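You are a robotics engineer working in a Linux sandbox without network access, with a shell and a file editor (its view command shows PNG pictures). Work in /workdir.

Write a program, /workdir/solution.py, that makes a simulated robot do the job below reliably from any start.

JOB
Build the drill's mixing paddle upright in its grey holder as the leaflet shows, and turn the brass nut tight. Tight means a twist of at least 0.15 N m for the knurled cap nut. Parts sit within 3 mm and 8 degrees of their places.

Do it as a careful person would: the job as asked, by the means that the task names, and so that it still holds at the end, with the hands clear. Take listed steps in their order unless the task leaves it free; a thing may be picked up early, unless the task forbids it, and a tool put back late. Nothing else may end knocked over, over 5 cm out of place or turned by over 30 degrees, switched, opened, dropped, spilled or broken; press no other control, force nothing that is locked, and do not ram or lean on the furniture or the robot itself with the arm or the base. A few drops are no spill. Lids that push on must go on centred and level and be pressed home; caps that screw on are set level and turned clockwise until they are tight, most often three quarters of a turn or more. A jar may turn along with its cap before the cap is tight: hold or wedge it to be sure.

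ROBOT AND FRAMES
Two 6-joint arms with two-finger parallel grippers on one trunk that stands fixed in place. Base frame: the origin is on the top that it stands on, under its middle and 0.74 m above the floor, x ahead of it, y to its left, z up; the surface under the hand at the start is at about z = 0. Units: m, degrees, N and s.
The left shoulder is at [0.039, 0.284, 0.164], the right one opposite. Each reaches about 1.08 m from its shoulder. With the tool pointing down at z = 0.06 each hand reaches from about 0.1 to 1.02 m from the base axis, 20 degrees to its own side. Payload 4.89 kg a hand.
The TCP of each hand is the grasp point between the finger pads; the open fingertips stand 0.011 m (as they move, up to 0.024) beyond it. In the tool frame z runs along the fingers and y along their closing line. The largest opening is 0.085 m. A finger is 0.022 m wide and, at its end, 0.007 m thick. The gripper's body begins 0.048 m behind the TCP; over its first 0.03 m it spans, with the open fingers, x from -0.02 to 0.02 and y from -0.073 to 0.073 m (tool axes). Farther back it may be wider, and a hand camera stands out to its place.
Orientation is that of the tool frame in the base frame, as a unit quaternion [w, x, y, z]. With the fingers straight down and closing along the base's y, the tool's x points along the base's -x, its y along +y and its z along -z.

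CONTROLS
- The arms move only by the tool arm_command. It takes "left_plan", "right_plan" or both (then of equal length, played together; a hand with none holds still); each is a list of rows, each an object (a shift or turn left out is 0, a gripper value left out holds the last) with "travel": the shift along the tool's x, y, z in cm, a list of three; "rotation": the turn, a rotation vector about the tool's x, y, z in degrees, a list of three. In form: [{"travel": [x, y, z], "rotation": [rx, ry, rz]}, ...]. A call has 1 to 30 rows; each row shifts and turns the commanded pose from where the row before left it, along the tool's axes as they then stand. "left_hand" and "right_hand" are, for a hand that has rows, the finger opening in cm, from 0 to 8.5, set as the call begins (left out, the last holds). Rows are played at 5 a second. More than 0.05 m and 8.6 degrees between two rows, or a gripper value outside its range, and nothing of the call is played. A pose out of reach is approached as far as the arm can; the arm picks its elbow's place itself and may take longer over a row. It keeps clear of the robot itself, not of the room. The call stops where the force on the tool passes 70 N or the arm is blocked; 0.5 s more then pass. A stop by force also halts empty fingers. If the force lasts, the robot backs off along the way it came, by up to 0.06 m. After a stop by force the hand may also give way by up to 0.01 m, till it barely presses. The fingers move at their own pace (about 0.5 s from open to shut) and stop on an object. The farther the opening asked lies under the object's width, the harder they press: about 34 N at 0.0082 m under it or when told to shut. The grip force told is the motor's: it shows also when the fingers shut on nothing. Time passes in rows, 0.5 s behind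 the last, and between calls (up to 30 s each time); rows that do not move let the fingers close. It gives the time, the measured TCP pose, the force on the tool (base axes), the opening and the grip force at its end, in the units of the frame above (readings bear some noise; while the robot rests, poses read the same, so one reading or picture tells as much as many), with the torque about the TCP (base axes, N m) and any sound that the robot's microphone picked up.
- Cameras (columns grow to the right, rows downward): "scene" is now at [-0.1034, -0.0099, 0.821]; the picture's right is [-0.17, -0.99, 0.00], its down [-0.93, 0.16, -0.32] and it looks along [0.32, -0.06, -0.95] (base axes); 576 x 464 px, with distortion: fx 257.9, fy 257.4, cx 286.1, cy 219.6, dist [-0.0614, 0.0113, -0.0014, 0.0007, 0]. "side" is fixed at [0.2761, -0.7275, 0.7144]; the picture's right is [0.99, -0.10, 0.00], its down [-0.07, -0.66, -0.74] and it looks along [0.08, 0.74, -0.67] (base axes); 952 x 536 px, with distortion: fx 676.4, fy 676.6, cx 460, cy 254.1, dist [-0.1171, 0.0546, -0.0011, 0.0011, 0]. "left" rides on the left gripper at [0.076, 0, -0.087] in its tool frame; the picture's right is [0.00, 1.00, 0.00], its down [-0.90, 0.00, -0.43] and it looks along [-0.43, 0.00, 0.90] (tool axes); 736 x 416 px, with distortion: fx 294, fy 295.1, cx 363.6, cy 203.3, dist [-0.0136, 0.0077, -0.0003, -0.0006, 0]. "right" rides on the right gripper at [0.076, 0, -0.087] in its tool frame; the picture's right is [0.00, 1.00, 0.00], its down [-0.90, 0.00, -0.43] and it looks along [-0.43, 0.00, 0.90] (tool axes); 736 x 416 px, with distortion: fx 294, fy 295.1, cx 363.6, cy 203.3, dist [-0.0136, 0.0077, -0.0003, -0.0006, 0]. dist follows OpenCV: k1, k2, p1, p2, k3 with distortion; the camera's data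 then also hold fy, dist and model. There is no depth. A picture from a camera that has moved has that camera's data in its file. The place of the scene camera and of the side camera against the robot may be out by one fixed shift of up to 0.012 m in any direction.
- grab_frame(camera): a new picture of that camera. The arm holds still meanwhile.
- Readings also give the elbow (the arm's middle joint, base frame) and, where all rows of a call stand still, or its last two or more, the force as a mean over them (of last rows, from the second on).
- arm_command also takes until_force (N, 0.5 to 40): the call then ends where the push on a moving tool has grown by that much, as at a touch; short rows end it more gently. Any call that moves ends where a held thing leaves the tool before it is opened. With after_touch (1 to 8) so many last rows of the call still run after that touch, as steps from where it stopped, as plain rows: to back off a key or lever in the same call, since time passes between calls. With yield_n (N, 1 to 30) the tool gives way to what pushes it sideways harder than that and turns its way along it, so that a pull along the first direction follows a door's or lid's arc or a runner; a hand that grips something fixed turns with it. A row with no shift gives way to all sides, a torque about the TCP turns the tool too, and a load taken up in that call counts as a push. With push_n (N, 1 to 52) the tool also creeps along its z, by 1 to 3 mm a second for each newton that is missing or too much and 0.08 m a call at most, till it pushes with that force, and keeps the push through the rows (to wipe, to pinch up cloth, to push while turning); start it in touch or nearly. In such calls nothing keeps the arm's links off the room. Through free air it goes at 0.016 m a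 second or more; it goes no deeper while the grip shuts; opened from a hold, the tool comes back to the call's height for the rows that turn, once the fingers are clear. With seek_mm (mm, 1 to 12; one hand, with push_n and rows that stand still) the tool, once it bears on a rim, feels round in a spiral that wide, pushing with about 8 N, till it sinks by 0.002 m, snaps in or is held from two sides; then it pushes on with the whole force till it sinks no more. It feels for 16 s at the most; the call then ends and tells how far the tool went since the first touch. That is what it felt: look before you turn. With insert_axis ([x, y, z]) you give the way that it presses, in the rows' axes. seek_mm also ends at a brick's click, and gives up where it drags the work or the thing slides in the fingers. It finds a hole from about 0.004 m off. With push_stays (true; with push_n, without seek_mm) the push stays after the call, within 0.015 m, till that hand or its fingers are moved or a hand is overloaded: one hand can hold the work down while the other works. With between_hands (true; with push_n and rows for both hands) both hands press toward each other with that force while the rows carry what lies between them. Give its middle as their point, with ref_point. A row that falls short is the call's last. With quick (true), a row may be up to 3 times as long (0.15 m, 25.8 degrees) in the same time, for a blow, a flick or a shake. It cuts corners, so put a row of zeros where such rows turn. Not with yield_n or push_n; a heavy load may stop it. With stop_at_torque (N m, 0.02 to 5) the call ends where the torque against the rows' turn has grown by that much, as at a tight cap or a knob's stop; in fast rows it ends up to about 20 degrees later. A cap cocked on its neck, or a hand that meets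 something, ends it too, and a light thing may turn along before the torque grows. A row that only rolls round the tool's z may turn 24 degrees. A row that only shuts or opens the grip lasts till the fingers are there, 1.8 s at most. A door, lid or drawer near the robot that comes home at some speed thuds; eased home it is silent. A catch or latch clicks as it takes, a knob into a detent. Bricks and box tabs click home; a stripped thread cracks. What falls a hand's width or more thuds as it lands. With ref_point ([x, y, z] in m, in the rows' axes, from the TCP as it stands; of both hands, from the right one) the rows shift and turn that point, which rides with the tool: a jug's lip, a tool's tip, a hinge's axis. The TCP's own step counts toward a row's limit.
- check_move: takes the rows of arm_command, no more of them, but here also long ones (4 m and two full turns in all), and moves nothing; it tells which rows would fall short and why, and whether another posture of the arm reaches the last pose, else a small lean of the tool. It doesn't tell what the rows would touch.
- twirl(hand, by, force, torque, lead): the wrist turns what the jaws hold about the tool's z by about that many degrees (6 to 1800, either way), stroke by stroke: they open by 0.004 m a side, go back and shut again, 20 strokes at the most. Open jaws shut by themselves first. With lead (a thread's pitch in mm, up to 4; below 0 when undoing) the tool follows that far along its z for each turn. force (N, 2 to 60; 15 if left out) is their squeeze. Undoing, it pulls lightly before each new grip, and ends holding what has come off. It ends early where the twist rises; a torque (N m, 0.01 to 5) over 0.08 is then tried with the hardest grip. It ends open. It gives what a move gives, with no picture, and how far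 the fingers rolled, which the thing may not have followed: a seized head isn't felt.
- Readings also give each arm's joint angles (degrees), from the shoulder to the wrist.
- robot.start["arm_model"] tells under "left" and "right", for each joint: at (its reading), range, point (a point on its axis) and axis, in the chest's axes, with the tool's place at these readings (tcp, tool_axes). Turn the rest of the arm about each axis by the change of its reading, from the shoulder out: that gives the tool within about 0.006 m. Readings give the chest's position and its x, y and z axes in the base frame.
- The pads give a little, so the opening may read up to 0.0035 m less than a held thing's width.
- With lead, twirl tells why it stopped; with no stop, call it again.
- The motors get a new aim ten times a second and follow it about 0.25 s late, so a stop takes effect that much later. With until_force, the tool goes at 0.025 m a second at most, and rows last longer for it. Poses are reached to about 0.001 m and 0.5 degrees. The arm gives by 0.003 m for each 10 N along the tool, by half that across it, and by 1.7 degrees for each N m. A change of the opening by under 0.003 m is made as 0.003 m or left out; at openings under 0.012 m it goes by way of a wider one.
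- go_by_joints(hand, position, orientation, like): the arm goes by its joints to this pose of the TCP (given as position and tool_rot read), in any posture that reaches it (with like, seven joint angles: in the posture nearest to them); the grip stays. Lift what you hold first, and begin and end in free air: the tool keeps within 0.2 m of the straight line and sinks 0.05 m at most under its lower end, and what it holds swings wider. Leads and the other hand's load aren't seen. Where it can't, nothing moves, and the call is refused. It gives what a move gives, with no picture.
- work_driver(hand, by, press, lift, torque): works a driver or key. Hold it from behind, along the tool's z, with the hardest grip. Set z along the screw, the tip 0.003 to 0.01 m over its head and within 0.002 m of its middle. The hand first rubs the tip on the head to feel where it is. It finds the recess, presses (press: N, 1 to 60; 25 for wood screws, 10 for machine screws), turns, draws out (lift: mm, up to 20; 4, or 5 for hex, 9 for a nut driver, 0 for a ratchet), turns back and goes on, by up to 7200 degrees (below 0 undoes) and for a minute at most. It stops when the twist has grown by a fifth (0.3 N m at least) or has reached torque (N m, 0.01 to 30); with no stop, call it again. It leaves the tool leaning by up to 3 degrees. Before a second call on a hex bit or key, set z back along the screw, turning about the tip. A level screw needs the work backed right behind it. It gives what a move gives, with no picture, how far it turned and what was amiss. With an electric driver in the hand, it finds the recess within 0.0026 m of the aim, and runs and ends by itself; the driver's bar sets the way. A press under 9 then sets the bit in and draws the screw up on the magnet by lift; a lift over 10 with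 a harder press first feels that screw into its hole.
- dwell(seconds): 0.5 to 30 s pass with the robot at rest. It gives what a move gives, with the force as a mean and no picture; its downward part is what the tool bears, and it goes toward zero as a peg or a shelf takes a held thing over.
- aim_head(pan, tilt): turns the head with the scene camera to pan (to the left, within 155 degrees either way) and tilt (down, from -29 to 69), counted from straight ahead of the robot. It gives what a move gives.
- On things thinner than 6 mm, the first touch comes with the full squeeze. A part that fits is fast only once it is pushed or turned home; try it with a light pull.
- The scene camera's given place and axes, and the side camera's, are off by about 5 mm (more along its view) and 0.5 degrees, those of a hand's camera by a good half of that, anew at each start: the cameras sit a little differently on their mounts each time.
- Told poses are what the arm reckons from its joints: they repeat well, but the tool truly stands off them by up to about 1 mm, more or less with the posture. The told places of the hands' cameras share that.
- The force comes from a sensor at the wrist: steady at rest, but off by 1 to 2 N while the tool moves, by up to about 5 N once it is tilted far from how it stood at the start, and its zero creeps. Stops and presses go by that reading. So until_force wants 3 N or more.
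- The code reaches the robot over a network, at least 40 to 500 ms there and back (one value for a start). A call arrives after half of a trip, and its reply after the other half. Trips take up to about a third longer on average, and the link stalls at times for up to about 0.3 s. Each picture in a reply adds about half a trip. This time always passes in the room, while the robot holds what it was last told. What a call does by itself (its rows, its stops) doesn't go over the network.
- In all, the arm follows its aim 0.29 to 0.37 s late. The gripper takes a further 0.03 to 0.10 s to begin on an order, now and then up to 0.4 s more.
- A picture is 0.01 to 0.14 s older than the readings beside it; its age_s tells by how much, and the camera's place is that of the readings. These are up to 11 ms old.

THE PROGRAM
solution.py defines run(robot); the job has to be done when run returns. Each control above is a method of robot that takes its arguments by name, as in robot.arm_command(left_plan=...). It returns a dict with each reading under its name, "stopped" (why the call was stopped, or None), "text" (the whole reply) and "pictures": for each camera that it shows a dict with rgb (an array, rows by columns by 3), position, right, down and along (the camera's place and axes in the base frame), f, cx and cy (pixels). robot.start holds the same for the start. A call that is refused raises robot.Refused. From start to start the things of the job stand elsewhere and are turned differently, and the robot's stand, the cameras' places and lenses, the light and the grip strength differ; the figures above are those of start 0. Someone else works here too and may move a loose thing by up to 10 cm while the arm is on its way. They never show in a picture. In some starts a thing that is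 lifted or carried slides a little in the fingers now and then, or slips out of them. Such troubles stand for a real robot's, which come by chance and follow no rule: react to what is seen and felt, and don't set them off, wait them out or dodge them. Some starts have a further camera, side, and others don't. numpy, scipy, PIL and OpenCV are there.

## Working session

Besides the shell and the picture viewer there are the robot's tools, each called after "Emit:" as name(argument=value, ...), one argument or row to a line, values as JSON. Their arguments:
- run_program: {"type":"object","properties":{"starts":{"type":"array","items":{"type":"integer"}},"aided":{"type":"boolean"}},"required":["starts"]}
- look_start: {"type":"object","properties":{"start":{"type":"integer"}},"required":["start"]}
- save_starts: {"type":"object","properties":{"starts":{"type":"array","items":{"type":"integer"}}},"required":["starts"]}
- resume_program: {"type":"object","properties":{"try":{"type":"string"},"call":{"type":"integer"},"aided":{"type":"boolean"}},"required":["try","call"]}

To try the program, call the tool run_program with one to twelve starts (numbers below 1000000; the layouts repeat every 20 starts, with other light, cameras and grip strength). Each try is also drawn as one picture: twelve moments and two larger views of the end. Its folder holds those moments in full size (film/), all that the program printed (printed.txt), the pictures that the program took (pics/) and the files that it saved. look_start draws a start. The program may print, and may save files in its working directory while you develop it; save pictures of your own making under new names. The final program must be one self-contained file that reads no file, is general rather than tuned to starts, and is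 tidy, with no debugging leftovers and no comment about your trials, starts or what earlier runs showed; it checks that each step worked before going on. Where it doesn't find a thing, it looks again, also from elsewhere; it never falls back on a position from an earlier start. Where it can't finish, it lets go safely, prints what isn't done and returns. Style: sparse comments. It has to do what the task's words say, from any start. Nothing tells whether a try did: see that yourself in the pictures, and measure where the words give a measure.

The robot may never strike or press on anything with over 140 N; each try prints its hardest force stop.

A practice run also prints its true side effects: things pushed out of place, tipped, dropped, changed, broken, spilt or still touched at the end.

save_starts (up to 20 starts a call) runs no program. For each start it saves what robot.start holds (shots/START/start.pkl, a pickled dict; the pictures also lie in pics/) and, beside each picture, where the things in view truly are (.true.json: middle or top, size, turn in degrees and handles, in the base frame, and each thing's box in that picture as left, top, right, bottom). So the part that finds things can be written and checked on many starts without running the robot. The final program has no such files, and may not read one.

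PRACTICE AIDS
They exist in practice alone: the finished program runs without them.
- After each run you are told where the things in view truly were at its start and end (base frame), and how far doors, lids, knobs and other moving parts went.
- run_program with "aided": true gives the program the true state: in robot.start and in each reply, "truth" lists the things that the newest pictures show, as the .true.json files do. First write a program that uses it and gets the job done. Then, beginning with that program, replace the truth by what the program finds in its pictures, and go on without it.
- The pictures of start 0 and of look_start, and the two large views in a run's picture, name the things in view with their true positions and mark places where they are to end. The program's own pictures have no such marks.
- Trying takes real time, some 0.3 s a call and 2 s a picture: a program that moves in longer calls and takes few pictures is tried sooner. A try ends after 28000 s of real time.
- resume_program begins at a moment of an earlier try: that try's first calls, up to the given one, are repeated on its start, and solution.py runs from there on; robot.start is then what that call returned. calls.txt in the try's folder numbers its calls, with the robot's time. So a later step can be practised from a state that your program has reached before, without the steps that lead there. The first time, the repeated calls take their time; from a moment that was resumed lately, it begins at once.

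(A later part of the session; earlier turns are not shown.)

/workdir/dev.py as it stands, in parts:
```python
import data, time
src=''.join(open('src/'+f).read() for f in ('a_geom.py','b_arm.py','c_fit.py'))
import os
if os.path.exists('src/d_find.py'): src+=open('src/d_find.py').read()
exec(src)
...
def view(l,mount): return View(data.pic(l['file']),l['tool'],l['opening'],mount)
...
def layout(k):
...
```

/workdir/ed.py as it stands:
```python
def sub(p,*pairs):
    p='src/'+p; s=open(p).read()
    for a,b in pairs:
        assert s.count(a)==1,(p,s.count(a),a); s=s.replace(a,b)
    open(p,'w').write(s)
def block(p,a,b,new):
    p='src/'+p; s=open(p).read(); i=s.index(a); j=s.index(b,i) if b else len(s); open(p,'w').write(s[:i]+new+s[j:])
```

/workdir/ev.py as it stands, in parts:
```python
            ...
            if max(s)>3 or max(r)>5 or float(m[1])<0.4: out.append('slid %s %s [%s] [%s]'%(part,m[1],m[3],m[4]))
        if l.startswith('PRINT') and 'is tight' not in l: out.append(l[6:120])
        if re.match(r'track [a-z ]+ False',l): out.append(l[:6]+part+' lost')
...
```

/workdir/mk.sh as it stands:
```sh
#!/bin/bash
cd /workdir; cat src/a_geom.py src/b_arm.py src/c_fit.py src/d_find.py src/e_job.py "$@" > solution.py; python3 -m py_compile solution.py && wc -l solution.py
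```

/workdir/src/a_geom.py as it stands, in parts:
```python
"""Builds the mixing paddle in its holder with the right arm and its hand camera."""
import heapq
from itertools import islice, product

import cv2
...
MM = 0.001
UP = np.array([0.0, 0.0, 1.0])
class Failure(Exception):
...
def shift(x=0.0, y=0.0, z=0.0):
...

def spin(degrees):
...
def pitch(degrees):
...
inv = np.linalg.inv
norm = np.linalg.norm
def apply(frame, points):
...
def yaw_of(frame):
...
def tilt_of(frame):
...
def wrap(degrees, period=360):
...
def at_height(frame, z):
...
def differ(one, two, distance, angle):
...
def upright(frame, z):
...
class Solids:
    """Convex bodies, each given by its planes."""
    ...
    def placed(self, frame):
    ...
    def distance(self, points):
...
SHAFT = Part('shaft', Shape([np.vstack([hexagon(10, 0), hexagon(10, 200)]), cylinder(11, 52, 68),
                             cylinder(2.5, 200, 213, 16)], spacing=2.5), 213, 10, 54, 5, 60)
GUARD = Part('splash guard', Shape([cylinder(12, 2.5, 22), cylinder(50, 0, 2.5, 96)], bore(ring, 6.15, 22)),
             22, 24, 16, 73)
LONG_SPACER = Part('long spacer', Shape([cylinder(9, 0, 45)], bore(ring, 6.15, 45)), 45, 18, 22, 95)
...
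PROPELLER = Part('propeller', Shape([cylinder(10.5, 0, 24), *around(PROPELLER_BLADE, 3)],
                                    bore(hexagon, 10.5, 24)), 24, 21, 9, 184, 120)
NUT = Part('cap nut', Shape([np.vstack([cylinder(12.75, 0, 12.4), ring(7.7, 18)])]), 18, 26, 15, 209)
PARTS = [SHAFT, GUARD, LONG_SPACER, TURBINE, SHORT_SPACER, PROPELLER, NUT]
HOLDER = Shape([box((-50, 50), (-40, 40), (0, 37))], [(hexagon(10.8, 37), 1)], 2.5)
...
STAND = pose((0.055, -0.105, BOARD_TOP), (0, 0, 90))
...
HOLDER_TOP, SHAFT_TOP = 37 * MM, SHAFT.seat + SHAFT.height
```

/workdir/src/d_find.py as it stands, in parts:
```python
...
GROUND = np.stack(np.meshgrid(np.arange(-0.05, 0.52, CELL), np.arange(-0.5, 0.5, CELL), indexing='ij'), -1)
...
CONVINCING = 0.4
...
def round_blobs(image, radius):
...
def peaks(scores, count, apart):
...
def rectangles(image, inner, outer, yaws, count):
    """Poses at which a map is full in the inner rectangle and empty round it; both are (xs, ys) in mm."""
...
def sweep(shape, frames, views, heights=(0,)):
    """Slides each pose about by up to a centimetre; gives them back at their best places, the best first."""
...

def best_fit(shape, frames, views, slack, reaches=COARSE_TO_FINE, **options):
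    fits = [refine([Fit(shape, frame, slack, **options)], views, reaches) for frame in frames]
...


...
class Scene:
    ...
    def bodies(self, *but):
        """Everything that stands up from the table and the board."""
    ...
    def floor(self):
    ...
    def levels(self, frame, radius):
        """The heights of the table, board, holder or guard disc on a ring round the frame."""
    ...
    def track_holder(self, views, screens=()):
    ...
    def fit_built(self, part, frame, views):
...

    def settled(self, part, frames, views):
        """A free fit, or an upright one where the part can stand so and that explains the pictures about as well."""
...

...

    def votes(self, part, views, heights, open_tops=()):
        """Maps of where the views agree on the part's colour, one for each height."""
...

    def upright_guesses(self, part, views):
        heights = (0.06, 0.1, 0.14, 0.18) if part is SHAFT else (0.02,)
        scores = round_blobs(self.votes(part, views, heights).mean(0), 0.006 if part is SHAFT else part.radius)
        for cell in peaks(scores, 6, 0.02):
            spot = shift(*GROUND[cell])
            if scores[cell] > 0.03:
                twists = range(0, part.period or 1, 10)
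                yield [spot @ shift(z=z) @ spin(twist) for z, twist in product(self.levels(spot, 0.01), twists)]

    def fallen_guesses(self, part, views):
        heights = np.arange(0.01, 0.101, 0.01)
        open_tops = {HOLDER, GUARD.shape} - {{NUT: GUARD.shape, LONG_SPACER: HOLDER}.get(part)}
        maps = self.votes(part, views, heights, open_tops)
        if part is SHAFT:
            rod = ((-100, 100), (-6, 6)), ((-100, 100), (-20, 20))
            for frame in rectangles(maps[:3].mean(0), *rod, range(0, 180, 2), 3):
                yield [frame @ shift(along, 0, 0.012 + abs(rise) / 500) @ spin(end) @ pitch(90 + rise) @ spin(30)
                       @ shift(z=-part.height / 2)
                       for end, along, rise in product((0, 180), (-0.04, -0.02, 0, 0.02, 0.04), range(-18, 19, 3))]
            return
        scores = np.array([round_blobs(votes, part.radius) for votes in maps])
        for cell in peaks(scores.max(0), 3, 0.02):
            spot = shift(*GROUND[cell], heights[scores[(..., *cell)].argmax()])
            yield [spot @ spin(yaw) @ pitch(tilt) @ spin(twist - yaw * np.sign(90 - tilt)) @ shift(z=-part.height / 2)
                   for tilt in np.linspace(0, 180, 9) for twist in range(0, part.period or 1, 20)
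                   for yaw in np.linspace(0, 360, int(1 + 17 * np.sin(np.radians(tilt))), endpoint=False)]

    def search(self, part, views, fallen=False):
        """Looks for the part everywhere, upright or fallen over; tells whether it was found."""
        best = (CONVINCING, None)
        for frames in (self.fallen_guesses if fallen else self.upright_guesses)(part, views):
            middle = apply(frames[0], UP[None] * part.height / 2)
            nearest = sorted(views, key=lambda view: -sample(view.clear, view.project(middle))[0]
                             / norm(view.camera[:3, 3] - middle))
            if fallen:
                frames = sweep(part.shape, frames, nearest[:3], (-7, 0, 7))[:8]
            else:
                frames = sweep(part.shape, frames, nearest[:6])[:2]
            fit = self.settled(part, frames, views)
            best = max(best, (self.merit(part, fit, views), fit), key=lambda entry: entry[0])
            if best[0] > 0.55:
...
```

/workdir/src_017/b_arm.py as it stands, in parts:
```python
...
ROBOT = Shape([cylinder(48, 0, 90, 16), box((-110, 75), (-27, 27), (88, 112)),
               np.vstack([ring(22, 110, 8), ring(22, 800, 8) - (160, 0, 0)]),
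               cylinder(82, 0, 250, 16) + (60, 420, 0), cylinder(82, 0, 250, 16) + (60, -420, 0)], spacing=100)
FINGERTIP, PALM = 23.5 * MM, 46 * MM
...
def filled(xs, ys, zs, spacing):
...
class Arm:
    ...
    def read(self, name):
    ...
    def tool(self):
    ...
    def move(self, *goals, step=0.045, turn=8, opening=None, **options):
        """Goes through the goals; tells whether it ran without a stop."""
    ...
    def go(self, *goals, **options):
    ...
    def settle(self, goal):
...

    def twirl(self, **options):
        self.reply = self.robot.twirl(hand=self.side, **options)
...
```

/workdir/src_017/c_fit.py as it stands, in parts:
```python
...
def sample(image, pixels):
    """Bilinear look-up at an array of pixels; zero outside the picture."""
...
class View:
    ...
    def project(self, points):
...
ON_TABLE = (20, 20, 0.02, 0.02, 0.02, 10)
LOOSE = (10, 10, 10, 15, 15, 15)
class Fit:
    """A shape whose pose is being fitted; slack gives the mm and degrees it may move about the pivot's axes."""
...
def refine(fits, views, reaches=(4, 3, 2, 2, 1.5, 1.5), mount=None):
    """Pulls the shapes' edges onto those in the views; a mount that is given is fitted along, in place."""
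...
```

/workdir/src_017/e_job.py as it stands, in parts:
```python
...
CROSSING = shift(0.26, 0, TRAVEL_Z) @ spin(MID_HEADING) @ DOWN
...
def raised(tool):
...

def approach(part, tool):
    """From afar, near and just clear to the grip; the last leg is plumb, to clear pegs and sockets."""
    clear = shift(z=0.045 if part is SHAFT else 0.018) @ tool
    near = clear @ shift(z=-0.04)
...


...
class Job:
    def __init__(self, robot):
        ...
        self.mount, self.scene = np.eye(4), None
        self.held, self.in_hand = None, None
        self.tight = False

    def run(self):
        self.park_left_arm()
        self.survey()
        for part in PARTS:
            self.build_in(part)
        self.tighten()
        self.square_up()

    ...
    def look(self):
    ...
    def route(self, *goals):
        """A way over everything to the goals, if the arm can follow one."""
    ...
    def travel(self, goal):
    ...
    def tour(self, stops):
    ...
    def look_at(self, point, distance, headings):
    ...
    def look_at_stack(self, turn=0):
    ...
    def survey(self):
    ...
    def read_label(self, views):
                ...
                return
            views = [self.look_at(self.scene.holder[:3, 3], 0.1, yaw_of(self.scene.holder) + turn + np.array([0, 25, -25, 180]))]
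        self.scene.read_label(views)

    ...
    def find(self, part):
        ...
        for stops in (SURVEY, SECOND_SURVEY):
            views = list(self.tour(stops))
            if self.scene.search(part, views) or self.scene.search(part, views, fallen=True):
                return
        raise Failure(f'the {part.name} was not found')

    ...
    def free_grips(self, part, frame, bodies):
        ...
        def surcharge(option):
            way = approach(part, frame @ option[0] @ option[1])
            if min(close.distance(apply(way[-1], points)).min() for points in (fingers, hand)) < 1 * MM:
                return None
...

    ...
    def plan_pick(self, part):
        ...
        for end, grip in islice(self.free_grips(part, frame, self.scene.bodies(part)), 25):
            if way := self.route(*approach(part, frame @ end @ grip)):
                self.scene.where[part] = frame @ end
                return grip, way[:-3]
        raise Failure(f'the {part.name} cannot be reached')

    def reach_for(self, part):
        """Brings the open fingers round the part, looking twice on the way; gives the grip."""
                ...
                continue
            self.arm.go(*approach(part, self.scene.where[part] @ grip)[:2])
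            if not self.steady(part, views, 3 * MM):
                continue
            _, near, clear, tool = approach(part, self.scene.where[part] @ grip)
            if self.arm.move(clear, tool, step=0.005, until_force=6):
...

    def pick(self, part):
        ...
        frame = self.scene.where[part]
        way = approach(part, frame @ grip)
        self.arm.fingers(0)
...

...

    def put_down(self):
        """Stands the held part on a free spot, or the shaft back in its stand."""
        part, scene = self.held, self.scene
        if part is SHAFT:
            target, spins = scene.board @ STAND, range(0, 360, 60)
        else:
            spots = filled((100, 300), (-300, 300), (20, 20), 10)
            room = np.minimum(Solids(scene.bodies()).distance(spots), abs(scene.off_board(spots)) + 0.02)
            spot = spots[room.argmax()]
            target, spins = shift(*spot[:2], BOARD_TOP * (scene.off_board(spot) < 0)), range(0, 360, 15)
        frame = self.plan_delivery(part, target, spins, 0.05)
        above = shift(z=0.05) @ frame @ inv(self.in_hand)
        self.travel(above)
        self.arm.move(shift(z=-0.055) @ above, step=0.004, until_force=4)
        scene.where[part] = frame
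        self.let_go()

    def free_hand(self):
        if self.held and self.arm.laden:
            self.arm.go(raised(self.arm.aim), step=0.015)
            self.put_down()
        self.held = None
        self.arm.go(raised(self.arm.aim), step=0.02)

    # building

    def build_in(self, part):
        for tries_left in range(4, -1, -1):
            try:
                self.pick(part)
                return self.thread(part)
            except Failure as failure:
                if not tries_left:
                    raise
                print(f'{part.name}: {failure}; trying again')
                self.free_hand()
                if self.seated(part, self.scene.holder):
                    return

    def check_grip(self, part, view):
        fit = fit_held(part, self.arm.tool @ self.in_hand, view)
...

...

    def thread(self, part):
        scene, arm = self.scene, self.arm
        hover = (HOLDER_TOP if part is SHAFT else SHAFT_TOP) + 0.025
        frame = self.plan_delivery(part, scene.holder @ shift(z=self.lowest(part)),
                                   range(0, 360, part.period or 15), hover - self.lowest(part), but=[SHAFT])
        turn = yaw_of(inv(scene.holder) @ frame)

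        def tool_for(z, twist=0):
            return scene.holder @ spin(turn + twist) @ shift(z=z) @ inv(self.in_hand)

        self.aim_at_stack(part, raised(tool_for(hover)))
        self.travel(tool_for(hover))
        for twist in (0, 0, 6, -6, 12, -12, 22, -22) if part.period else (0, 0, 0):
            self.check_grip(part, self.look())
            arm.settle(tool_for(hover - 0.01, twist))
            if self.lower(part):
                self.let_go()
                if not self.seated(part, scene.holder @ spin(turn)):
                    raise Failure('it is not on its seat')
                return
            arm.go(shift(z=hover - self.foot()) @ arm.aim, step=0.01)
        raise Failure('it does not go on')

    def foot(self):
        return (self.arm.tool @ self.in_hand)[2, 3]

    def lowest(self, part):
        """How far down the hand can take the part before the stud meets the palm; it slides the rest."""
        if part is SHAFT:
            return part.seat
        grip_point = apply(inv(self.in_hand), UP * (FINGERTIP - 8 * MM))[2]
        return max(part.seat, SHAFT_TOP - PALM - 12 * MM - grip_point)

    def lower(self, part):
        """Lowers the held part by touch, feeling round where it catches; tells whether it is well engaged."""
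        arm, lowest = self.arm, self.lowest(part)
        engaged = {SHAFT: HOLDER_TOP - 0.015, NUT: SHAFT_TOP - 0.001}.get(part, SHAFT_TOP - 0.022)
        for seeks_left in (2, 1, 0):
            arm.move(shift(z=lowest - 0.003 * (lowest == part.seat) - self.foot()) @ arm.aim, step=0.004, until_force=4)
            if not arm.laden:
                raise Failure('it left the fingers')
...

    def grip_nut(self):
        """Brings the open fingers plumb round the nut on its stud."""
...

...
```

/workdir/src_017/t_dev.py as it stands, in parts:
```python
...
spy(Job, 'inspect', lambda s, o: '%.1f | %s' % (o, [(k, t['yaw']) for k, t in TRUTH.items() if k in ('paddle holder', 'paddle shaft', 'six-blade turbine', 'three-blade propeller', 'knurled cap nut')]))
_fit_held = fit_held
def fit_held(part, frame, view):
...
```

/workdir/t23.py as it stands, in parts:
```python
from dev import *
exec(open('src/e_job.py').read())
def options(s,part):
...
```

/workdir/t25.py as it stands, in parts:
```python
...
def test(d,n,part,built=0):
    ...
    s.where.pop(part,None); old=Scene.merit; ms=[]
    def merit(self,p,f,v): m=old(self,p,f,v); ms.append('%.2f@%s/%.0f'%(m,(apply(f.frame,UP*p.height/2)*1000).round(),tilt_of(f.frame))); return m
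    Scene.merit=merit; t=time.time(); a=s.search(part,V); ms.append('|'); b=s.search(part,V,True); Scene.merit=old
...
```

```bash
cd /workdir && cat > e1.py <<'EOF'
from ed import *
block('d_find.py', "    def settled(self, part, frames, views):", "    def votes(", '''    def sockets(self):
        return self.board @ STAND, self.holder @ shift(z=SHAFT.seat)

    def socketed(self, part, frame):
        return part is SHAFT and any(norm((frame - socket)[:3, 3]) < 6 * MM for socket in self.sockets())

    def rests(self, part, frame):
        """Whether the part would lie on something there, and be sunk in nothing."""
        gap = Solids(self.floor() + self.bodies(part)).distance(apply(frame, part.shape.points)).min()
        return self.socketed(part, frame) or abs(gap) < 4 * MM

    def settled(self, part, frames, views):
        """A free fit, or an upright one where the part can stand so and that explains the pictures about as well."""
        screens = self.bodies(part)[len(ROBOT.corners):-2]
        if self.socketed(part, frames[0]):
            return best_fit(part.shape, frames, views, (0.5, 0.5, 0.1, 1, 1, 0.1), screens=screens)
        free = best_fit(part.shape, frames, views, LOOSE, (6, 4, 3, 2, 1.5, 1.5), screens=screens)
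        fits = [(free.support, free)]
        for z in self.levels(free.frame, 0.01) if tilt_of(free.frame) < (4 if part is SHAFT else 25) else ():
            starts = [upright(frame @ shift(z=part.height), z) for frame in (free.frame, frames[0])]
            fit = best_fit(part.shape, starts, views, ON_TABLE, (6, 4, 3, 2, 1.5), screens=screens)
            middle, hub, rim = (self.levels(fit.frame, r) for r in (2 * MM, part.hub / 2 - 2 * MM, part.radius))
            if middle.max() == z >= hub.max():
                fits.append((fit.support * (1.35 if middle.min() == rim.max() else 1.08), fit))
        return max(fits, key=lambda entry: entry[0])[1]

    def track(self, part, views):
        """Looks for the part where it was; tells whether the last view still has it there."""
        fit = self.settled(part, [self.where[part]], views)
        latest = refine([Fit(part.shape, fit.frame, ON_TABLE, screens=fit.screens)], views[-1:], (1.5,))
        found = self.merit(part, latest, views[-1:]) > (0.3 if part is SHAFT else CONVINCING)
        if found:
            self.where[part] = fit.frame
        return found

''')
block('d_find.py', "    def upright_guesses(", None, '''    def upright_guesses(self, part, views):
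        if part is SHAFT:
            yield from ([socket] for socket in self.sockets())
        heights = (0.06, 0.1, 0.14, 0.18) if part is SHAFT else (0.02,)
        scores = round_blobs(self.votes(part, views, heights).mean(0), 0.006 if part is SHAFT else part.radius)
        for cell in peaks(scores, 6, 0.02):
            spot, twists = shift(*GROUND[cell]), range(0, part.period or 1, 10)
            if scores[cell] > 0.03:
                frames = [spot @ shift(z=z) @ spin(twist) for z, twist in product(self.levels(spot, 0.01), twists)]
                yield sweep(part.shape, frames, nearest(views, spot, 6))[:2]

    def lying_shaft_guesses(self, views):
        low = self.votes(SHAFT, views, (0.01, 0.02, 0.03), {HOLDER}).mean(0)
        for spot in rectangles(low, ((-100, 100), (-6, 6)), ((-100, 100), (-20, 20)), range(0, 180, 2), 3):
            frames = [spot @ shift(along, 0, 0.012 + abs(rise) / 500) @ spin(end) @ pitch(90 + rise) @ spin(30)
                      @ shift(z=-SHAFT.height / 2)
                      for end, along, rise in product((0, 180), (-0.04, -0.02, 0, 0.02, 0.04), range(-18, 19, 3))]
            yield sweep(SHAFT.shape, frames, nearest(views, spot, 3), (-7, 0, 7))[:8]

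    def fallen_guesses(self, part, views):
        heights = np.arange(0.01, 0.101, 0.01)
        open_tops = {HOLDER, GUARD.shape} - {{NUT: GUARD.shape, LONG_SPACER: HOLDER}.get(part)}
        scores = np.array([round_blobs(votes, part.radius) for votes in self.votes(part, views, heights, open_tops)])
        for cell in peaks(scores.max(0), 3, 0.02):
            spot = shift(*GROUND[cell], heights[scores[(..., *cell)].argmax()])
            frames = [spot @ spin(yaw) @ pitch(tilt) @ spin(twist - yaw * np.sign(90 - tilt)) @ shift(z=-part.height / 2)
                      for tilt in np.linspace(0, 180, 9) for twist in range(0, part.period or 1, 20)
                      for yaw in np.linspace(0, 360, int(1 + 17 * np.sin(np.radians(tilt))), endpoint=False)]
            for flipped in (False, True):
                half = [frame for frame in frames if (tilt_of(frame) > 100) == flipped]
                yield sweep(part.shape, half, nearest(views, spot, 3), (-7, 0, 7))[:6]

    def search(self, part, views, fallen=False):
        """Looks for the part everywhere, standing and perhaps fallen over; tells whether it was found."""
        guesses, best = self.upright_guesses(part, views), (CONVINCING, None)
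        if fallen:
            lying = self.lying_shaft_guesses(views) if part is SHAFT else self.fallen_guesses(part, views)
            guesses = chain(guesses, lying)
        for frames in guesses:
            fit = self.settled(part, frames, views)
            if self.rests(part, fit.frame):
                merit = self.merit(part, fit, views) * (0.8 if tilt_of(fit.frame) > 120 else 1)
                best = max(best, (merit, fit), key=lambda entry: entry[0])
            if best[0] > 0.55:
                break
        if best[1]:
            self.where[part] = best[1].frame
        return best[1] is not None

    def free_spot(self, part):
        """A level place for the part with room round it, away from the holder."""
        spots = filled((140, 280), (-200, 260), (20, 20), 10)
        room = np.minimum(Solids(self.bodies()).distance(spots), norm(spots - self.holder[:3, 3], axis=1) - 0.1)
        for spot in spots[np.argsort(-room)]:
            if len(levels := self.levels(shift(*spot), part.radius + 5 * MM)) == 1:
                return shift(*spot[:2], levels[0])
        raise Failure('there is no free place')
''')
sub('d_find.py', ("def best_fit(", '''def nearest(views, spot, count):
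    """The views that show a place best."""
    return sorted(views, key=lambda view: -sample(view.clear, view.project(spot[None, :3, 3]))[0]
                  / norm((view.camera - spot)[:3, 3]))[:count]


def best_fit('''))
sub('a_geom.py', ("from itertools import islice, product", "from itertools import chain, islice, product"))
EOF
python3 e1.py
sed -i 's/a=s.search(part,V); ms.append(.|.); b=s.search(part,V,True)/a=None; b=s.search(part,V,True)/' t25.py
python3 - <<'EOF'
s=open('/workdir/t25.py').read()
s=s.replace("ms.append('%.2f@%s/%.0f'%(m,(apply(f.frame,UP*p.height/2)*1000).round(),tilt_of(f.frame)))","ms.append('%.2f@%s/%.0f'%(m,(apply(f.frame,UP*p.height/2)*1000).round(),tilt_of(f.frame)))")
open('/workdir/t25.py','w').write(s)
EOF
time python3 t25.py
```

```text
runs/016_start16 shaft None True 11s true ([0.192, -0.08, 0.009], 93) 
    0.06@[226. -30. 114.]/0 0.05@[ 168. -164.  112.]/0 0.15@[318.  78. 107.]/0 0.15@[309. 208. 107.]/0 0.32@[310.  80.  20.]/91 0.45@[192. -80.  10.]/90
runs/015_start8 shaft None True 1s true ([0.24, -0.206, 0.106], 0) 
    0.07@[225. -29. 114.]/1 0.08@[ 189. -187.  111.]/1 0.59@[ 240. -206.  106.]/0
runs/016_start11 shaft None True 12s true ([0.225, -0.03, 0.114], 0) 
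    0.53@[224. -30. 115.]/0 0.06@[ 190. -182.  111.]/0 0.34@[224. -30. 146.]/0 0.16@[231. -46. 146.]/0 0.13@[263. -82. 106.]/0 0.15@[281.  25. 107.]/0 0.17@[ 68.  32. 109.]/2 0.24@[217. -38. 147.]/0
runs/016_start13 turbine None True 16s true ([0.056, 0.299, 0.012], 180) 
    0.38@[ 56. 299.  12.]/0 0.08@[ 58. 282.  12.]/0 0.22@[ 48. 288.  17.]/14 0.14@[ 68. 309.  12.]/0 0.38@[ 56. 299.  12.]/0 0.38@[ 56. 299.  12.]/0 0.38@[ 56. 299.  12.]/0 0.63@[ 56. 299.  13.]/179 0.38@[ 56. 299.  12.]/0 0.62@[ 56. 299.  13.]/179
runs/016_start14 splash guard None True 3s true ([0.173, -0.005, 0.038], 24) 
    0.72@[173.  -5.  39.]/24
runs/016_start15 short spacer None False 6s true ([-0.006, -0.62, 0.009], 90) 
    0.25@[ 242. -106.   11.]/8 0.20@[ 217. -105.   12.]/7
real	1m17.182s
user	1m36.351s
sys	0m0.408s
```

```bash
cd /workdir && cat > e2.py <<'EOF'
from ed import *
sub('e_job.py',
("""    clear = shift(z=0.045 if part is SHAFT else 0.018) @ tool""",
 """    clear = shift(z=0.045 if tool[2, 3] > 0.12 else 0.018) @ tool"""),
("def approach(part, tool):", "def approach(tool):"),
("""        self.held, self.in_hand = None, None
        self.tight = False
""", """        self.held, self.in_hand = None, None
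        self.blocked, self.tight = [], False
"""),
("""        self.survey()
        for part in PARTS:
""", """        self.survey()
        for part in PARTS:
            self.make_room(part)
"""),
("""            views = [self.look_at(self.scene.holder[:3, 3], 0.1, yaw_of(self.scene.holder) + turn + np.array([0, 25, -25, 180]))]
""", """            headings = yaw_of(self.scene.holder) + turn + np.array([0, 25, -25, 180])
            views = [self.look_at(self.scene.holder[:3, 3], 0.1, headings)]
"""),
("""            views = list(self.tour(stops))
            if self.scene.search(part, views) or self.scene.search(part, views, fallen=True):
                return
""", """            if self.scene.search(part, list(self.tour(stops)), fallen=True):
                return
"""),
("""            way = approach(part, frame @ option[0] @ option[1])
""", """            way = approach(frame @ option[0] @ option[1])
            if not all(differ(way[-1], tool, 0.008, 25) for tool in self.blocked):
                return None
"""),
("self.route(*approach(part, frame @ end @ grip))", "self.route(*approach(frame @ end @ grip))"),
("self.arm.go(*approach(part, self.scene.where[part] @ grip)[:2])", "self.arm.go(*approach(self.scene.where[part] @ grip)[:2])"),
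("_, near, clear, tool = approach(part, self.scene.where[part] @ grip)", "_, near, clear, tool = approach(self.scene.where[part] @ grip)"),
("""                return grip
            self.arm.go(clear, near, step=0.02)
""", """                return grip
            self.blocked.append(tool)
            self.arm.go(clear, near, step=0.02)
"""),
("way = approach(part, frame @ grip)", "way = approach(frame @ grip)"),
)
block('e_job.py', "    def put_down(self):", "    def check_grip(", '''    def put_down(self):
        """Stands the held part on a free spot, or the shaft back in its stand."""
        part, scene = self.held, self.scene
        target = scene.board @ STAND if part is SHAFT else scene.free_spot(part)
        frame = self.plan_delivery(part, target, range(0, 360, 60 if part is SHAFT else 15), 0.1)
        above = shift(z=0.1) @ frame @ inv(self.in_hand)
        self.travel(raised(above))
        if self.arm.move(above, until_force=6):
            self.arm.move(shift(z=-0.105) @ above, step=0.004, until_force=4)
        scene.where[part] = frame
        self.let_go()

    def free_hand(self):
        if self.held and self.arm.laden:
            self.arm.go(raised(self.arm.aim), step=0.015)
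            self.put_down()
        self.held = None
        self.arm.go(raised(self.arm.aim), step=0.02)

    def make_room(self, part):
        """Before a part is built in, moves away the later ones that it would put out of the hand's reach."""
        scene = self.scene
        added = part.shape.solids.placed(scene.holder @ shift(z=part.seat))
        for later in PARTS[PARTS.index(part) + 1:]:
            if later in scene.where and norm((scene.where[later] - scene.holder)[:2, 3]) < 0.25:
                bodies = scene.bodies(*PARTS[:PARTS.index(later) + 1], but_built=False)
                if not any(self.free_grips(later, scene.where[later], bodies + added)):
                    self.attempt(self.move_aside, later)

    def move_aside(self, part):
        self.pick(part)
        self.check_grip(part, self.look())
        self.put_down()

    # building

    def build_in(self, part):
        for tries_left in range(5, -1, -1):
            try:
                self.pick(part)
                return self.thread(part)
            except Failure as failure:
                if not tries_left:
                    raise
                print(f'{part.name}: {failure}; trying again')
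                self.free_hand()
                if part not in self.scene.where and self.seated(part, self.scene.holder):
                    return

''')
EOF
cat > t26.py <<'EOF'
from dev import *
exec(open('src/e_job.py').read().replace('approach(part, ','approach(').replace("0.045 if part is SHAFT else","0.045 if tool[2,3]>0.12 else"))
class A: aim=CROSSING
def job(s):
    j=Job.__new__(Job); j.scene=s; j.arm=A; j.blocked=[]; return j
import sys
rng=np.random.default_rng(int(sys.argv[1])); n=0; bad=[]
t0=time.time()
while time.time()-t0<500:
    k=rng.integers(20); s=layout(k); i=rng.integers(1,7); p=PARTS[i]
    for q in PARTS[:i]: s.where[q]=s.holder@shift(z=q.seat); s.built.append(q)
    a=rng.uniform(0,6.3); d=rng.uniform(0.04,0.1); f=shift(d*np.cos(a),d*np.sin(a))@s.where[p]
    if Solids(s.bodies(p)).distance(f[:3,3]+np.array([[0,0,0.006],[0,0,0.02]])).min()<p.radius+0.005 or f[0,3]<0.02: continue
    f=at_height(f,s.levels(f,0.008).max()); s.where[p]=f; j=job(s); n+=1
    if not any(j.free_grips(p,f,s.bodies(p))):
        without=[q.name for q in PARTS[i+1:] if any(j.free_grips(p,f,s.bodies(p,q)))]
        print(k,p.name,f[:3,3]*1000,'holder',s.holder[:2,3]*1000,'free without',without,'all loose',any(j.free_grips(p,f,s.bodies(*PARTS[i:]))),'no tower',any(j.free_grips(p,f,s.bodies(*PARTS[:i+1]))),flush=True); bad.append(1)
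print(n,len(bad))
EOF
(OMP_NUM_THREADS=1 OPENBLAS_NUM_THREADS=1 python3 t26.py 1 > /tmp/o1 2>&1 & OMP_NUM_THREADS=1 OPENBLAS_NUM_THREADS=1 python3 t26.py 2 > /tmp/o2 2>&1; wait); cat /tmp/o1 /tmp/o2
```

```text
16 cap nut [105.08 -91.92   0.  ] holder [ 167. -164.] free without [] all loose False no tower True
19 short spacer [ 54.45 -35.39   0.  ] holder [ 175. -217.] free without [] all loose False no tower True
1 cap nut [ 58.93 -59.6    0.  ] holder [ 200. -211.] free without [] all loose False no tower True
10 cap nut [219.12 -73.78   0.  ] holder [ 194. -179.] free without [] all loose False no tower True
16 short spacer [ 28.28 -64.     0.  ] holder [ 167. -164.] free without [] all loose False no tower False
5 cap nut [ 41.03 -62.48   0.  ] holder [ 145. -183.] free without [] all loose False no tower True
4 cap nut [138.71 -74.09   0.  ] holder [ 179. -195.] free without [] all loose False no tower True
7 short spacer [194.65 112.06   8.  ] holder [198. -61.] free without ['cap nut'] all loose True no tower False
14 short spacer [228.31 -64.79   8.  ] holder [ 224. -190.] free without [] all loose False no tower True
1 cap nut [ 25.23 -90.38   0.  ] holder [ 200. -211.] free without [] all loose False no tower True
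5 cap nut [ 59.2  -72.86   0.  ] holder [ 145. -183.] free without [] all loose False no tower True
1 short spacer [ 88.24 -32.77   8.  ] holder [ 200. -211.] free without ['cap nut'] all loose True no tower True
1 cap nut [191.08 -74.14   0.  ] holder [ 200. -211.] free without [] all loose False no tower True
6 cap nut [ 69.85 -75.22   0.  ] holder [ 158. -178.] free without [] all loose False no tower True
11 cap nut [ 54.06 -62.02   0.  ] holder [ 190. -183.] free without [] all loose False no tower True
2 cap nut [ 35.57 -93.38   0.  ] holder [ 147. -213.] free without [] all loose False no tower True
9 short spacer [100.45 -68.58   0.  ] holder [ 141. -137.] free without [] all loose False no tower True
11 cap nut [ 80.31 -85.59   0.  ] holder [ 190. -183.] free without [] all loose False no tower True
3 cap nut [ 40.15 -52.35   0.  ] holder [ 195. -188.] free without [] all loose False no tower False
3 cap nut [ 136.99 -162.07    0.  ] holder [ 195. -188.] free without [] all loose False no tower False
2 cap nut [ 109.64 -162.3     0.  ] holder [ 147. -213.] free without [] all loose False no tower True
1323 21
5 short spacer [89.68 -9.86  8.  ] holder [ 145. -183.] free without ['cap nut'] all loose True no tower True
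5 short spacer [ 37.64 -58.42   0.  ] holder [ 145. -183.] free without [] all loose False no tower False
11 cap nut [113.57 -73.35   0.  ] holder [ 190. -183.] free without [] all loose False no tower True
11 cap nut [ 96.14 -83.38   0.  ] holder [ 190. -183.] free without [] all loose False no tower True
9 short spacer [ 62.12 -23.83   0.  ] holder [ 141. -137.] free without [] all loose False no tower True
9 short spacer [109.07 -63.76   0.  ] holder [ 141. -137.] free without [] all loose False no tower True
6 cap nut [ 46.53 -48.62   0.  ] holder [ 158. -178.] free without [] all loose False no tower True
19 cap nut [ 54.51 -85.51   0.  ] holder [ 175. -217.] free without [] all loose False no tower True
4 short spacer [186.44 -31.19   8.  ] holder [ 179. -195.] free without [] all loose False no tower False
16 short spacer [113.51 -92.18   0.  ] holder [ 167. -164.] free without [] all loose False no tower True
19 cap nut [124.71 -80.07   0.  ] holder [ 175. -217.] free without [] all loose False no tower True
12 short spacer [ 160.79 -208.25    0.  ] holder [ 208. -154.] free without [] all loose False no tower False
7 cap nut [144.51  10.74   0.  ] holder [198. -61.] free without [] all loose False no tower True
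5 short spacer [ 21.05 -85.83   0.  ] holder [ 145. -183.] free without [] all loose False no tower True
1 cap nut [ 61.32 -74.2    0.  ] holder [ 200. -211.] free without [] all loose False no tower True
12 cap nut [ 60.32 -49.53   0.  ] holder [ 208. -154.] free without [] all loose False no tower True
0 cap nut [203.85 -73.66   0.  ] holder [ 207. -211.] free without [] all loose False no tower True
16 short spacer [ 109.52 -212.71    0.  ] holder [ 167. -164.] free without [] all loose False no tower True
1 cap nut [ 57.79 -50.1    0.  ] holder [ 200. -211.] free without [] all loose False no tower True
19 short spacer [105.52 -79.42   0.  ] holder [ 175. -217.] free without ['cap nut'] all loose True no tower True
15 cap nut [ 161.25 -229.39    0.  ] holder [ 224. -261.] free without [] all loose False no tower False
1364 21
```

```bash
cd /workdir && python3 - <<'EOF'
s=open('e2.py').read()
s=s.replace('''("""        self.survey()
        for part in PARTS:
""", """        self.survey()
        for part in PARTS:
            self.make_room(part)
"""),''','''("""        self.survey()
        for part in PARTS:
""", """        self.survey()
        self.make_room()
        for part in PARTS:
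"""),''')
i=s.index("    def make_room(self, part):"); j=s.index("    # building")
s=s[:i]+'''    def make_room(self):
        """Moves aside the parts that the growing paddle would put out of the hand's reach."""
        scene, paddle = self.scene, []
        for count, part in enumerate(PARTS, 1):
            bodies = scene.bodies(*PARTS[:count]) + paddle
            if part in scene.where and not any(self.free_grips(part, scene.where[part], bodies)):
                with suppress(Failure):
                    self.pick(part)
                self.free_hand()
            paddle += part.shape.solids.placed(scene.holder @ shift(z=part.seat))

'''+s[j:]
open('e2.py','w').write(s)
EOF
python3 e2.py && cat > e3.py <<'EOF'
from ed import *
sub('a_geom.py', ("import heapq\n", "import heapq\nfrom contextlib import suppress\n"))
sub('b_arm.py', ("    def twirl(self", '''    def weigh(self):
        return -self.robot.dwell(seconds=1.0)[f'{self.side}_wrist_force'][2]

    def twirl(self'''))
block('e_job.py', "    def thread(self, part):", "    def grip_nut(", '''    def thread(self, part):
        scene, arm = self.scene, self.arm
        hover = (HOLDER_TOP if part is SHAFT else SHAFT_TOP) + 0.025

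        def best_turn():
            target, spins = scene.holder @ shift(z=self.lowest(part)), range(0, 360, part.period or 15)
            return inv(target) @ self.plan_delivery(part, target, spins, hover - target[2, 3], but=[SHAFT])

        def tool_for(turn, z):
            return scene.holder @ turn @ shift(z=z) @ inv(self.in_hand)

        self.aim_at_stack(part, raised(tool_for(best_turn(), hover)))
        turn = best_turn()
        self.travel(tool_for(turn, hover))
        for twist in (0, 0, 6, -6, 12, -12, 22, -22) if part.period else (0, 0, 0):
            self.check_grip(part, self.look())
            arm.settle(tool_for(turn @ spin(twist), hover - 0.01))
            if self.lower_nut() if part is NUT else self.lower(part):
                self.let_go()
                if not self.seated(part):
                    raise Failure('it is not on its seat')
                return
            arm.go(shift(z=hover - self.foot()) @ arm.aim, step=0.01)
        raise Failure('it does not go on')

    def foot(self):
        return (self.arm.tool @ self.in_hand)[2, 3]

    def lowest(self, part):
        """How far down the hand can take the part before the stud meets the palm; it slides the rest."""
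        if part is SHAFT:
            return part.seat
        grip_point = apply(inv(self.in_hand), UP * (FINGERTIP - 8 * MM))[2]
        return max(part.seat, SHAFT_TOP - PALM - 12 * MM - grip_point)

    def touch_down(self, z):
        self.arm.move(shift(z=z - self.foot()) @ self.arm.aim, step=0.004, until_force=4)
        if not self.arm.laden:
            raise Failure('it left the fingers')

    def feel_round(self):
        aim = self.arm.aim
        self.arm.move(aim, aim, push_n=10, seek_mm=4, insert_axis=(-aim[2, :3]).tolist())

    def lower(self, part):
        """Lowers the held part by touch, feeling round where it catches; tells whether it is well engaged."""
        lowest = self.lowest(part)
        for seeks_left in (2, 1, 0):
            self.touch_down(lowest - 0.003 * (lowest == part.seat))
            if self.foot() < lowest + 0.005 or not seeks_left:
                return self.foot() < (HOLDER_TOP - 0.015 if part is SHAFT else SHAFT_TOP - 0.022)
            self.feel_round()

    def lower_nut(self):
        """The nut is on its stud if it sinks below the tip, or if a light pull brings the paddle's weight along."""
        alone = self.arm.weigh()
        for seeks_left in (1, 0):
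            self.touch_down(NUT.seat - 0.003)
            if self.foot() < SHAFT_TOP - 0.002:
                return True
            self.arm.go(shift(z=0.005) @ self.arm.aim, step=0.003)
            caught = self.arm.weigh() > alone + 1.2
            self.touch_down(NUT.seat - 0.003)
            if caught or not seeks_left:
                return caught
            self.feel_round()

    def seated(self, part):
        """Looks at the part's seat. The nut may still be loose on its stud; blades may sit on the wrong flats."""
        scene, height = self.scene, part.seat + 5 * MM * (part is NUT)
        for turn in (0, 90):
            views = [self.look_at_stack(turn)]
            for twist in range(0, part.period or 1, 60):
                found = scene.fit_built(part, scene.holder @ spin(twist) @ shift(z=height), views)
                if found is not None and abs(found[2, 3] - height) < 3 * MM:
                    yaw = yaw_of(inv(scene.holder) @ found)
                    scene.where[part] = scene.holder @ spin(yaw) @ shift(z=height)
                    if part is PROPELLER and abs(wrap(yaw, part.period)) > 30:
                        return False
                    scene.built.append(part)
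                    scene.track_holder(views)
                    return True
        return False

''')
sub('e_job.py', ("self.seated(part, self.scene.holder)", "self.seated(part)"))
EOF
python3 e3.py; grep -n "def track" -A12 src/d_find.py | head -30; ./mk.sh src/t_dev.py; grep -h "cap nut.*until_force\|XXX" runs/017*/log.txt | head -1; for d in runs/017_start* runs/015_start*; do awk '/plan_pick == cap nut/{f=1} f&&/check_grip/{c=$0} f&&/until_force.: 4/{print FILENAME, substr($0,1,90), substr(c,1,100); exit}' $d/log.txt; done
```

```text
193:    def track_holder(self, views, screens=()):
194-        blades = [body for part in self.built if part in (TURBINE, PROPELLER)
195-                  for body in part.shape.solids.placed(self.where[part])]
196-        slack = (5, 5, 0.02, 0.02, 0.02, 0.2 if GUARD in self.built else 2)
197-        fit = best_fit(self.stack(), [self.holder], views, slack, screens=[*screens, *blades])
198-        if fit.support > 0.3:
199-            self.move_holder(fit.frame)
200-        return fit.support > 0.3
201-
202-    def read_label(self, views):
203-        """Turns the holder's frame so that its lettered face is at -y; tells whether a long face was seen well."""
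204-        sights = []
205-        for turn, view in product((0, 180), views):
--
256:    def track(self, part, views):
257-        """Looks for the part where it was; tells whether the last view still has it there."""
258-        fit = self.settled(part, [self.where[part]], views)
259-        latest = refine([Fit(part.shape, fit.frame, ON_TABLE, screens=fit.screens)], views[-1:], (1.5,))
260-        found = self.merit(part, latest, views[-1:]) > (0.3 if part is SHAFT else CONVINCING)
261-        if found:
262-            self.where[part] = fit.frame
263-        return found
264-
265-    def votes(self, part, views, heights, open_tops=()):
266-        """Maps of where the views agree on the part's colour, one for each height."""
267-        images = [likeness(part, view, self.white) for view in views]
268-        if part is SHORT_SPACER:
1344 solution.py
runs/017_start11/log.txt    #211 t388  {'until_force': 4} [ 192.4 -180.3  242.2] tilt 7.5 yaw 48.1 F [0.0, 0.9, 1.1 check_grip c [ 188.5 -182.7  252.9] yaw -71.1 tilt 0.2 | true c [ 189. -183.  253.] yaw -116.0 tilt 
runs/017_start13/log.txt    #195 t242  {'until_force': 4} [ 162.  -177.5  241.2] tilt 0.3 yaw 56.1 F [0.5, 0.4, 0.7 check_grip c [ 161.2 -178.2  252.3] yaw 6.0 tilt 0.2 | true c [ 161. -179.  252.] yaw -80.0 tilt 0
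runs/017_start14/log.txt    #190 t278  {'until_force': 4} [ 226.1 -189.8  242.5] tilt 1.6 yaw 41.5 F [-0.3, 0.3, 0. check_grip c [ 224.1 -190.8  251.9] yaw 1.5 tilt 0.4 | true c [ 225. -190.  250.] yaw -119.0 tilt 1
runs/017_start15/log.txt    #215 t314  {'until_force': 4} [ 227.7 -257.3  243.2] tilt 15.8 yaw 52.0 F [-0.7, 0.4, - check_grip c [ 224.1 -261.7  251.9] yaw 2.1 tilt 0.4 | true c [ 224. -261.  251.] yaw 126.0 tilt 1
runs/017_start16/log.txt    #206 t268  {'until_force': 4} [ 169.1 -161.4  245. ] tilt 1.2 yaw 49.5 F [0.5, -0.1, 0. check_grip c [ 167.3 -165.   250.5] yaw 9.6 tilt 0.3 | true c [ 168. -163.  248.] yaw -55.0 tilt 2
runs/017_start18/log.txt    #190 t230  {'until_force': 4} [ 214.4 -172.1  243.7] tilt 4.2 yaw 57.8 F [0.2, 1.3, -0. check_grip c [ 214.9 -172.9  252.8] yaw -72.1 tilt 0.3 | true c [ 214. -173.  253.] yaw -46.0 tilt 4
runs/017_start19/log.txt    #198 t252  {'until_force': 4} [ 178.3 -212.5  245.1] tilt 15.9 yaw 48.8 F [0.2, 0.4, 1. check_grip c [ 175.7 -215.   252.1] yaw 48.6 tilt 0.1 | true c [ 175. -216.  250.] yaw 5.0 tilt 2
runs/017_start21/log.txt    #240 t312  {'until_force': 4} [ 203.  -208.   242.5] tilt 11.7 yaw 45.1 F [0.0, -0.7, 0 check_grip c [ 198.3 -210.7  252.5] yaw 44.8 tilt 0.2 | true c [ 199. -211.  250.] yaw -55.0 tilt 4
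runs/017_start22/log.txt    #215 t294  {'until_force': 4} [ 148.4 -212.9  242.3] tilt 5.0 yaw 57.2 F [0.5, 0.0, 0.5 check_grip c [ 146.8 -213.3  250.2] yaw -12.4 tilt 2.6 | true c [ 146. -215.  251.] yaw -59.0 tilt 0
runs/017_start8/log.txt    #187 t238  {'until_force': 4} [ 191.8 -186.   242.6] tilt 0.9 yaw 55.0 F [0.0, 0.0, 1.2 check_grip c [ 190.  -188.6  251.5] yaw -4.9 tilt 0.2 | true c [ 190. -188.  249.] yaw -4.0 tilt 1
runs/015_start10/log.txt    #183 t270  {'until_force': 4} [ 194.7 -177.7  243.5] tilt 0.4 yaw 39.3 F [0.3, 0.1, 0.5 check_grip c [ 193.5 -178.4  252.1] yaw -0.8 tilt 0.3 | true c [ 193. -178.  251.] yaw 70.0 tilt 0
runs/015_start12/log.txt    #183 t249  {'until_force': 4} [ 212.  -150.7  243.4] tilt 15.7 yaw 43.2 F [-1.1, 0.1, 1 check_grip c [ 208.3 -154.4  250.9] yaw 33.3 tilt 0.2 | true c [ 208. -154.  251.] yaw 58.0 tilt 0
runs/015_start5/log.txt    #202 t282  {'until_force': 4} [ 146.6 -185.8  247.5] tilt 9.9 yaw 109.0 F [-0.4, -0.4,  check_grip c [ 145.2 -182.6  251.4] yaw -70.5 tilt 0.2 | true c [ 145. -183.  250.] yaw -94.0 tilt 7
runs/015_start6/log.txt    #179 t252  {'until_force': 4} [ 158.9 -176.8  242.3] tilt 7.6 yaw 48.1 F [-0.3, -0.5, 1 check_grip c [ 159.  -177.7  250.9] yaw 138.4 tilt 0.1 | true c [ 159. -178.  251.] yaw 5.0 tilt 0
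runs/015_start7/log.txt    #182 t286  {'until_force': 4} [198.7 -60.9 241.5] tilt 0.3 yaw 60.5 F [-0.7, 0.5, 0.7]  check_grip c [197.1 -60.7 252.2] yaw -59.4 tilt 0.3 | true c [197. -61. 252.] yaw -115.0 tilt 0
runs/015_start9/log.txt    #221 t343  {'until_force': 4} [ 141.5 -137.2  241.9] tilt 1.7 yaw 47.5 F [0.3, 0.4, 1.2 check_grip c [ 141.  -136.7  251.3] yaw -122.6 tilt 0.3 | true c [ 141. -137.  250.] yaw 15.0 tilt 2
```

```bash
cd /workdir && cat > e4.py <<'EOF'
from ed import *
block('e_job.py', "    def lower_nut(self):", "    def seated(", '''    def lower_nut(self):
        """The nut has caught the thread if a light pull brings the paddle's weight along."""
        alone = self.arm.weigh()
        for seeks_left in (1, 0):
            self.touch_down(NUT.seat - 0.003)
            self.arm.go(shift(z=0.005) @ self.arm.aim, step=0.003)
            caught = self.arm.weigh() > alone + 1.2
            self.touch_down(NUT.seat - 0.003)
            if caught or self.foot() < SHAFT_TOP - 0.003:
                return True
            if seeks_left:
                self.feel_round()
        return False

''')
sub('t_dev.py', ("_fit_held = fit_held", "spy(Arm, 'weigh', lambda s, o: '%.2f' % o)\n_fit_held = fit_held"))
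EOF
python3 e4.py; python3 - <<'EOF'
s=open('/workdir/ev.py').read()
s=s.replace("        if l.startswith('PRINT')","        if 'leant on' in l or 'passed its limit' in l or l.startswith(('weigh','DROP','search')) and not (l.startswith('search') and part is None): out.append(l[:150] if l[0]!=' ' else 'HIT '+l[:90])\n        if l.startswith('PRINT')")
open('/workdir/ev.py','w').write(s)
EOF
./mk.sh src/t_dev.py; python3 -m pyflakes solution.py 2>/dev/null | head
```

```text
1345 solution.py
```

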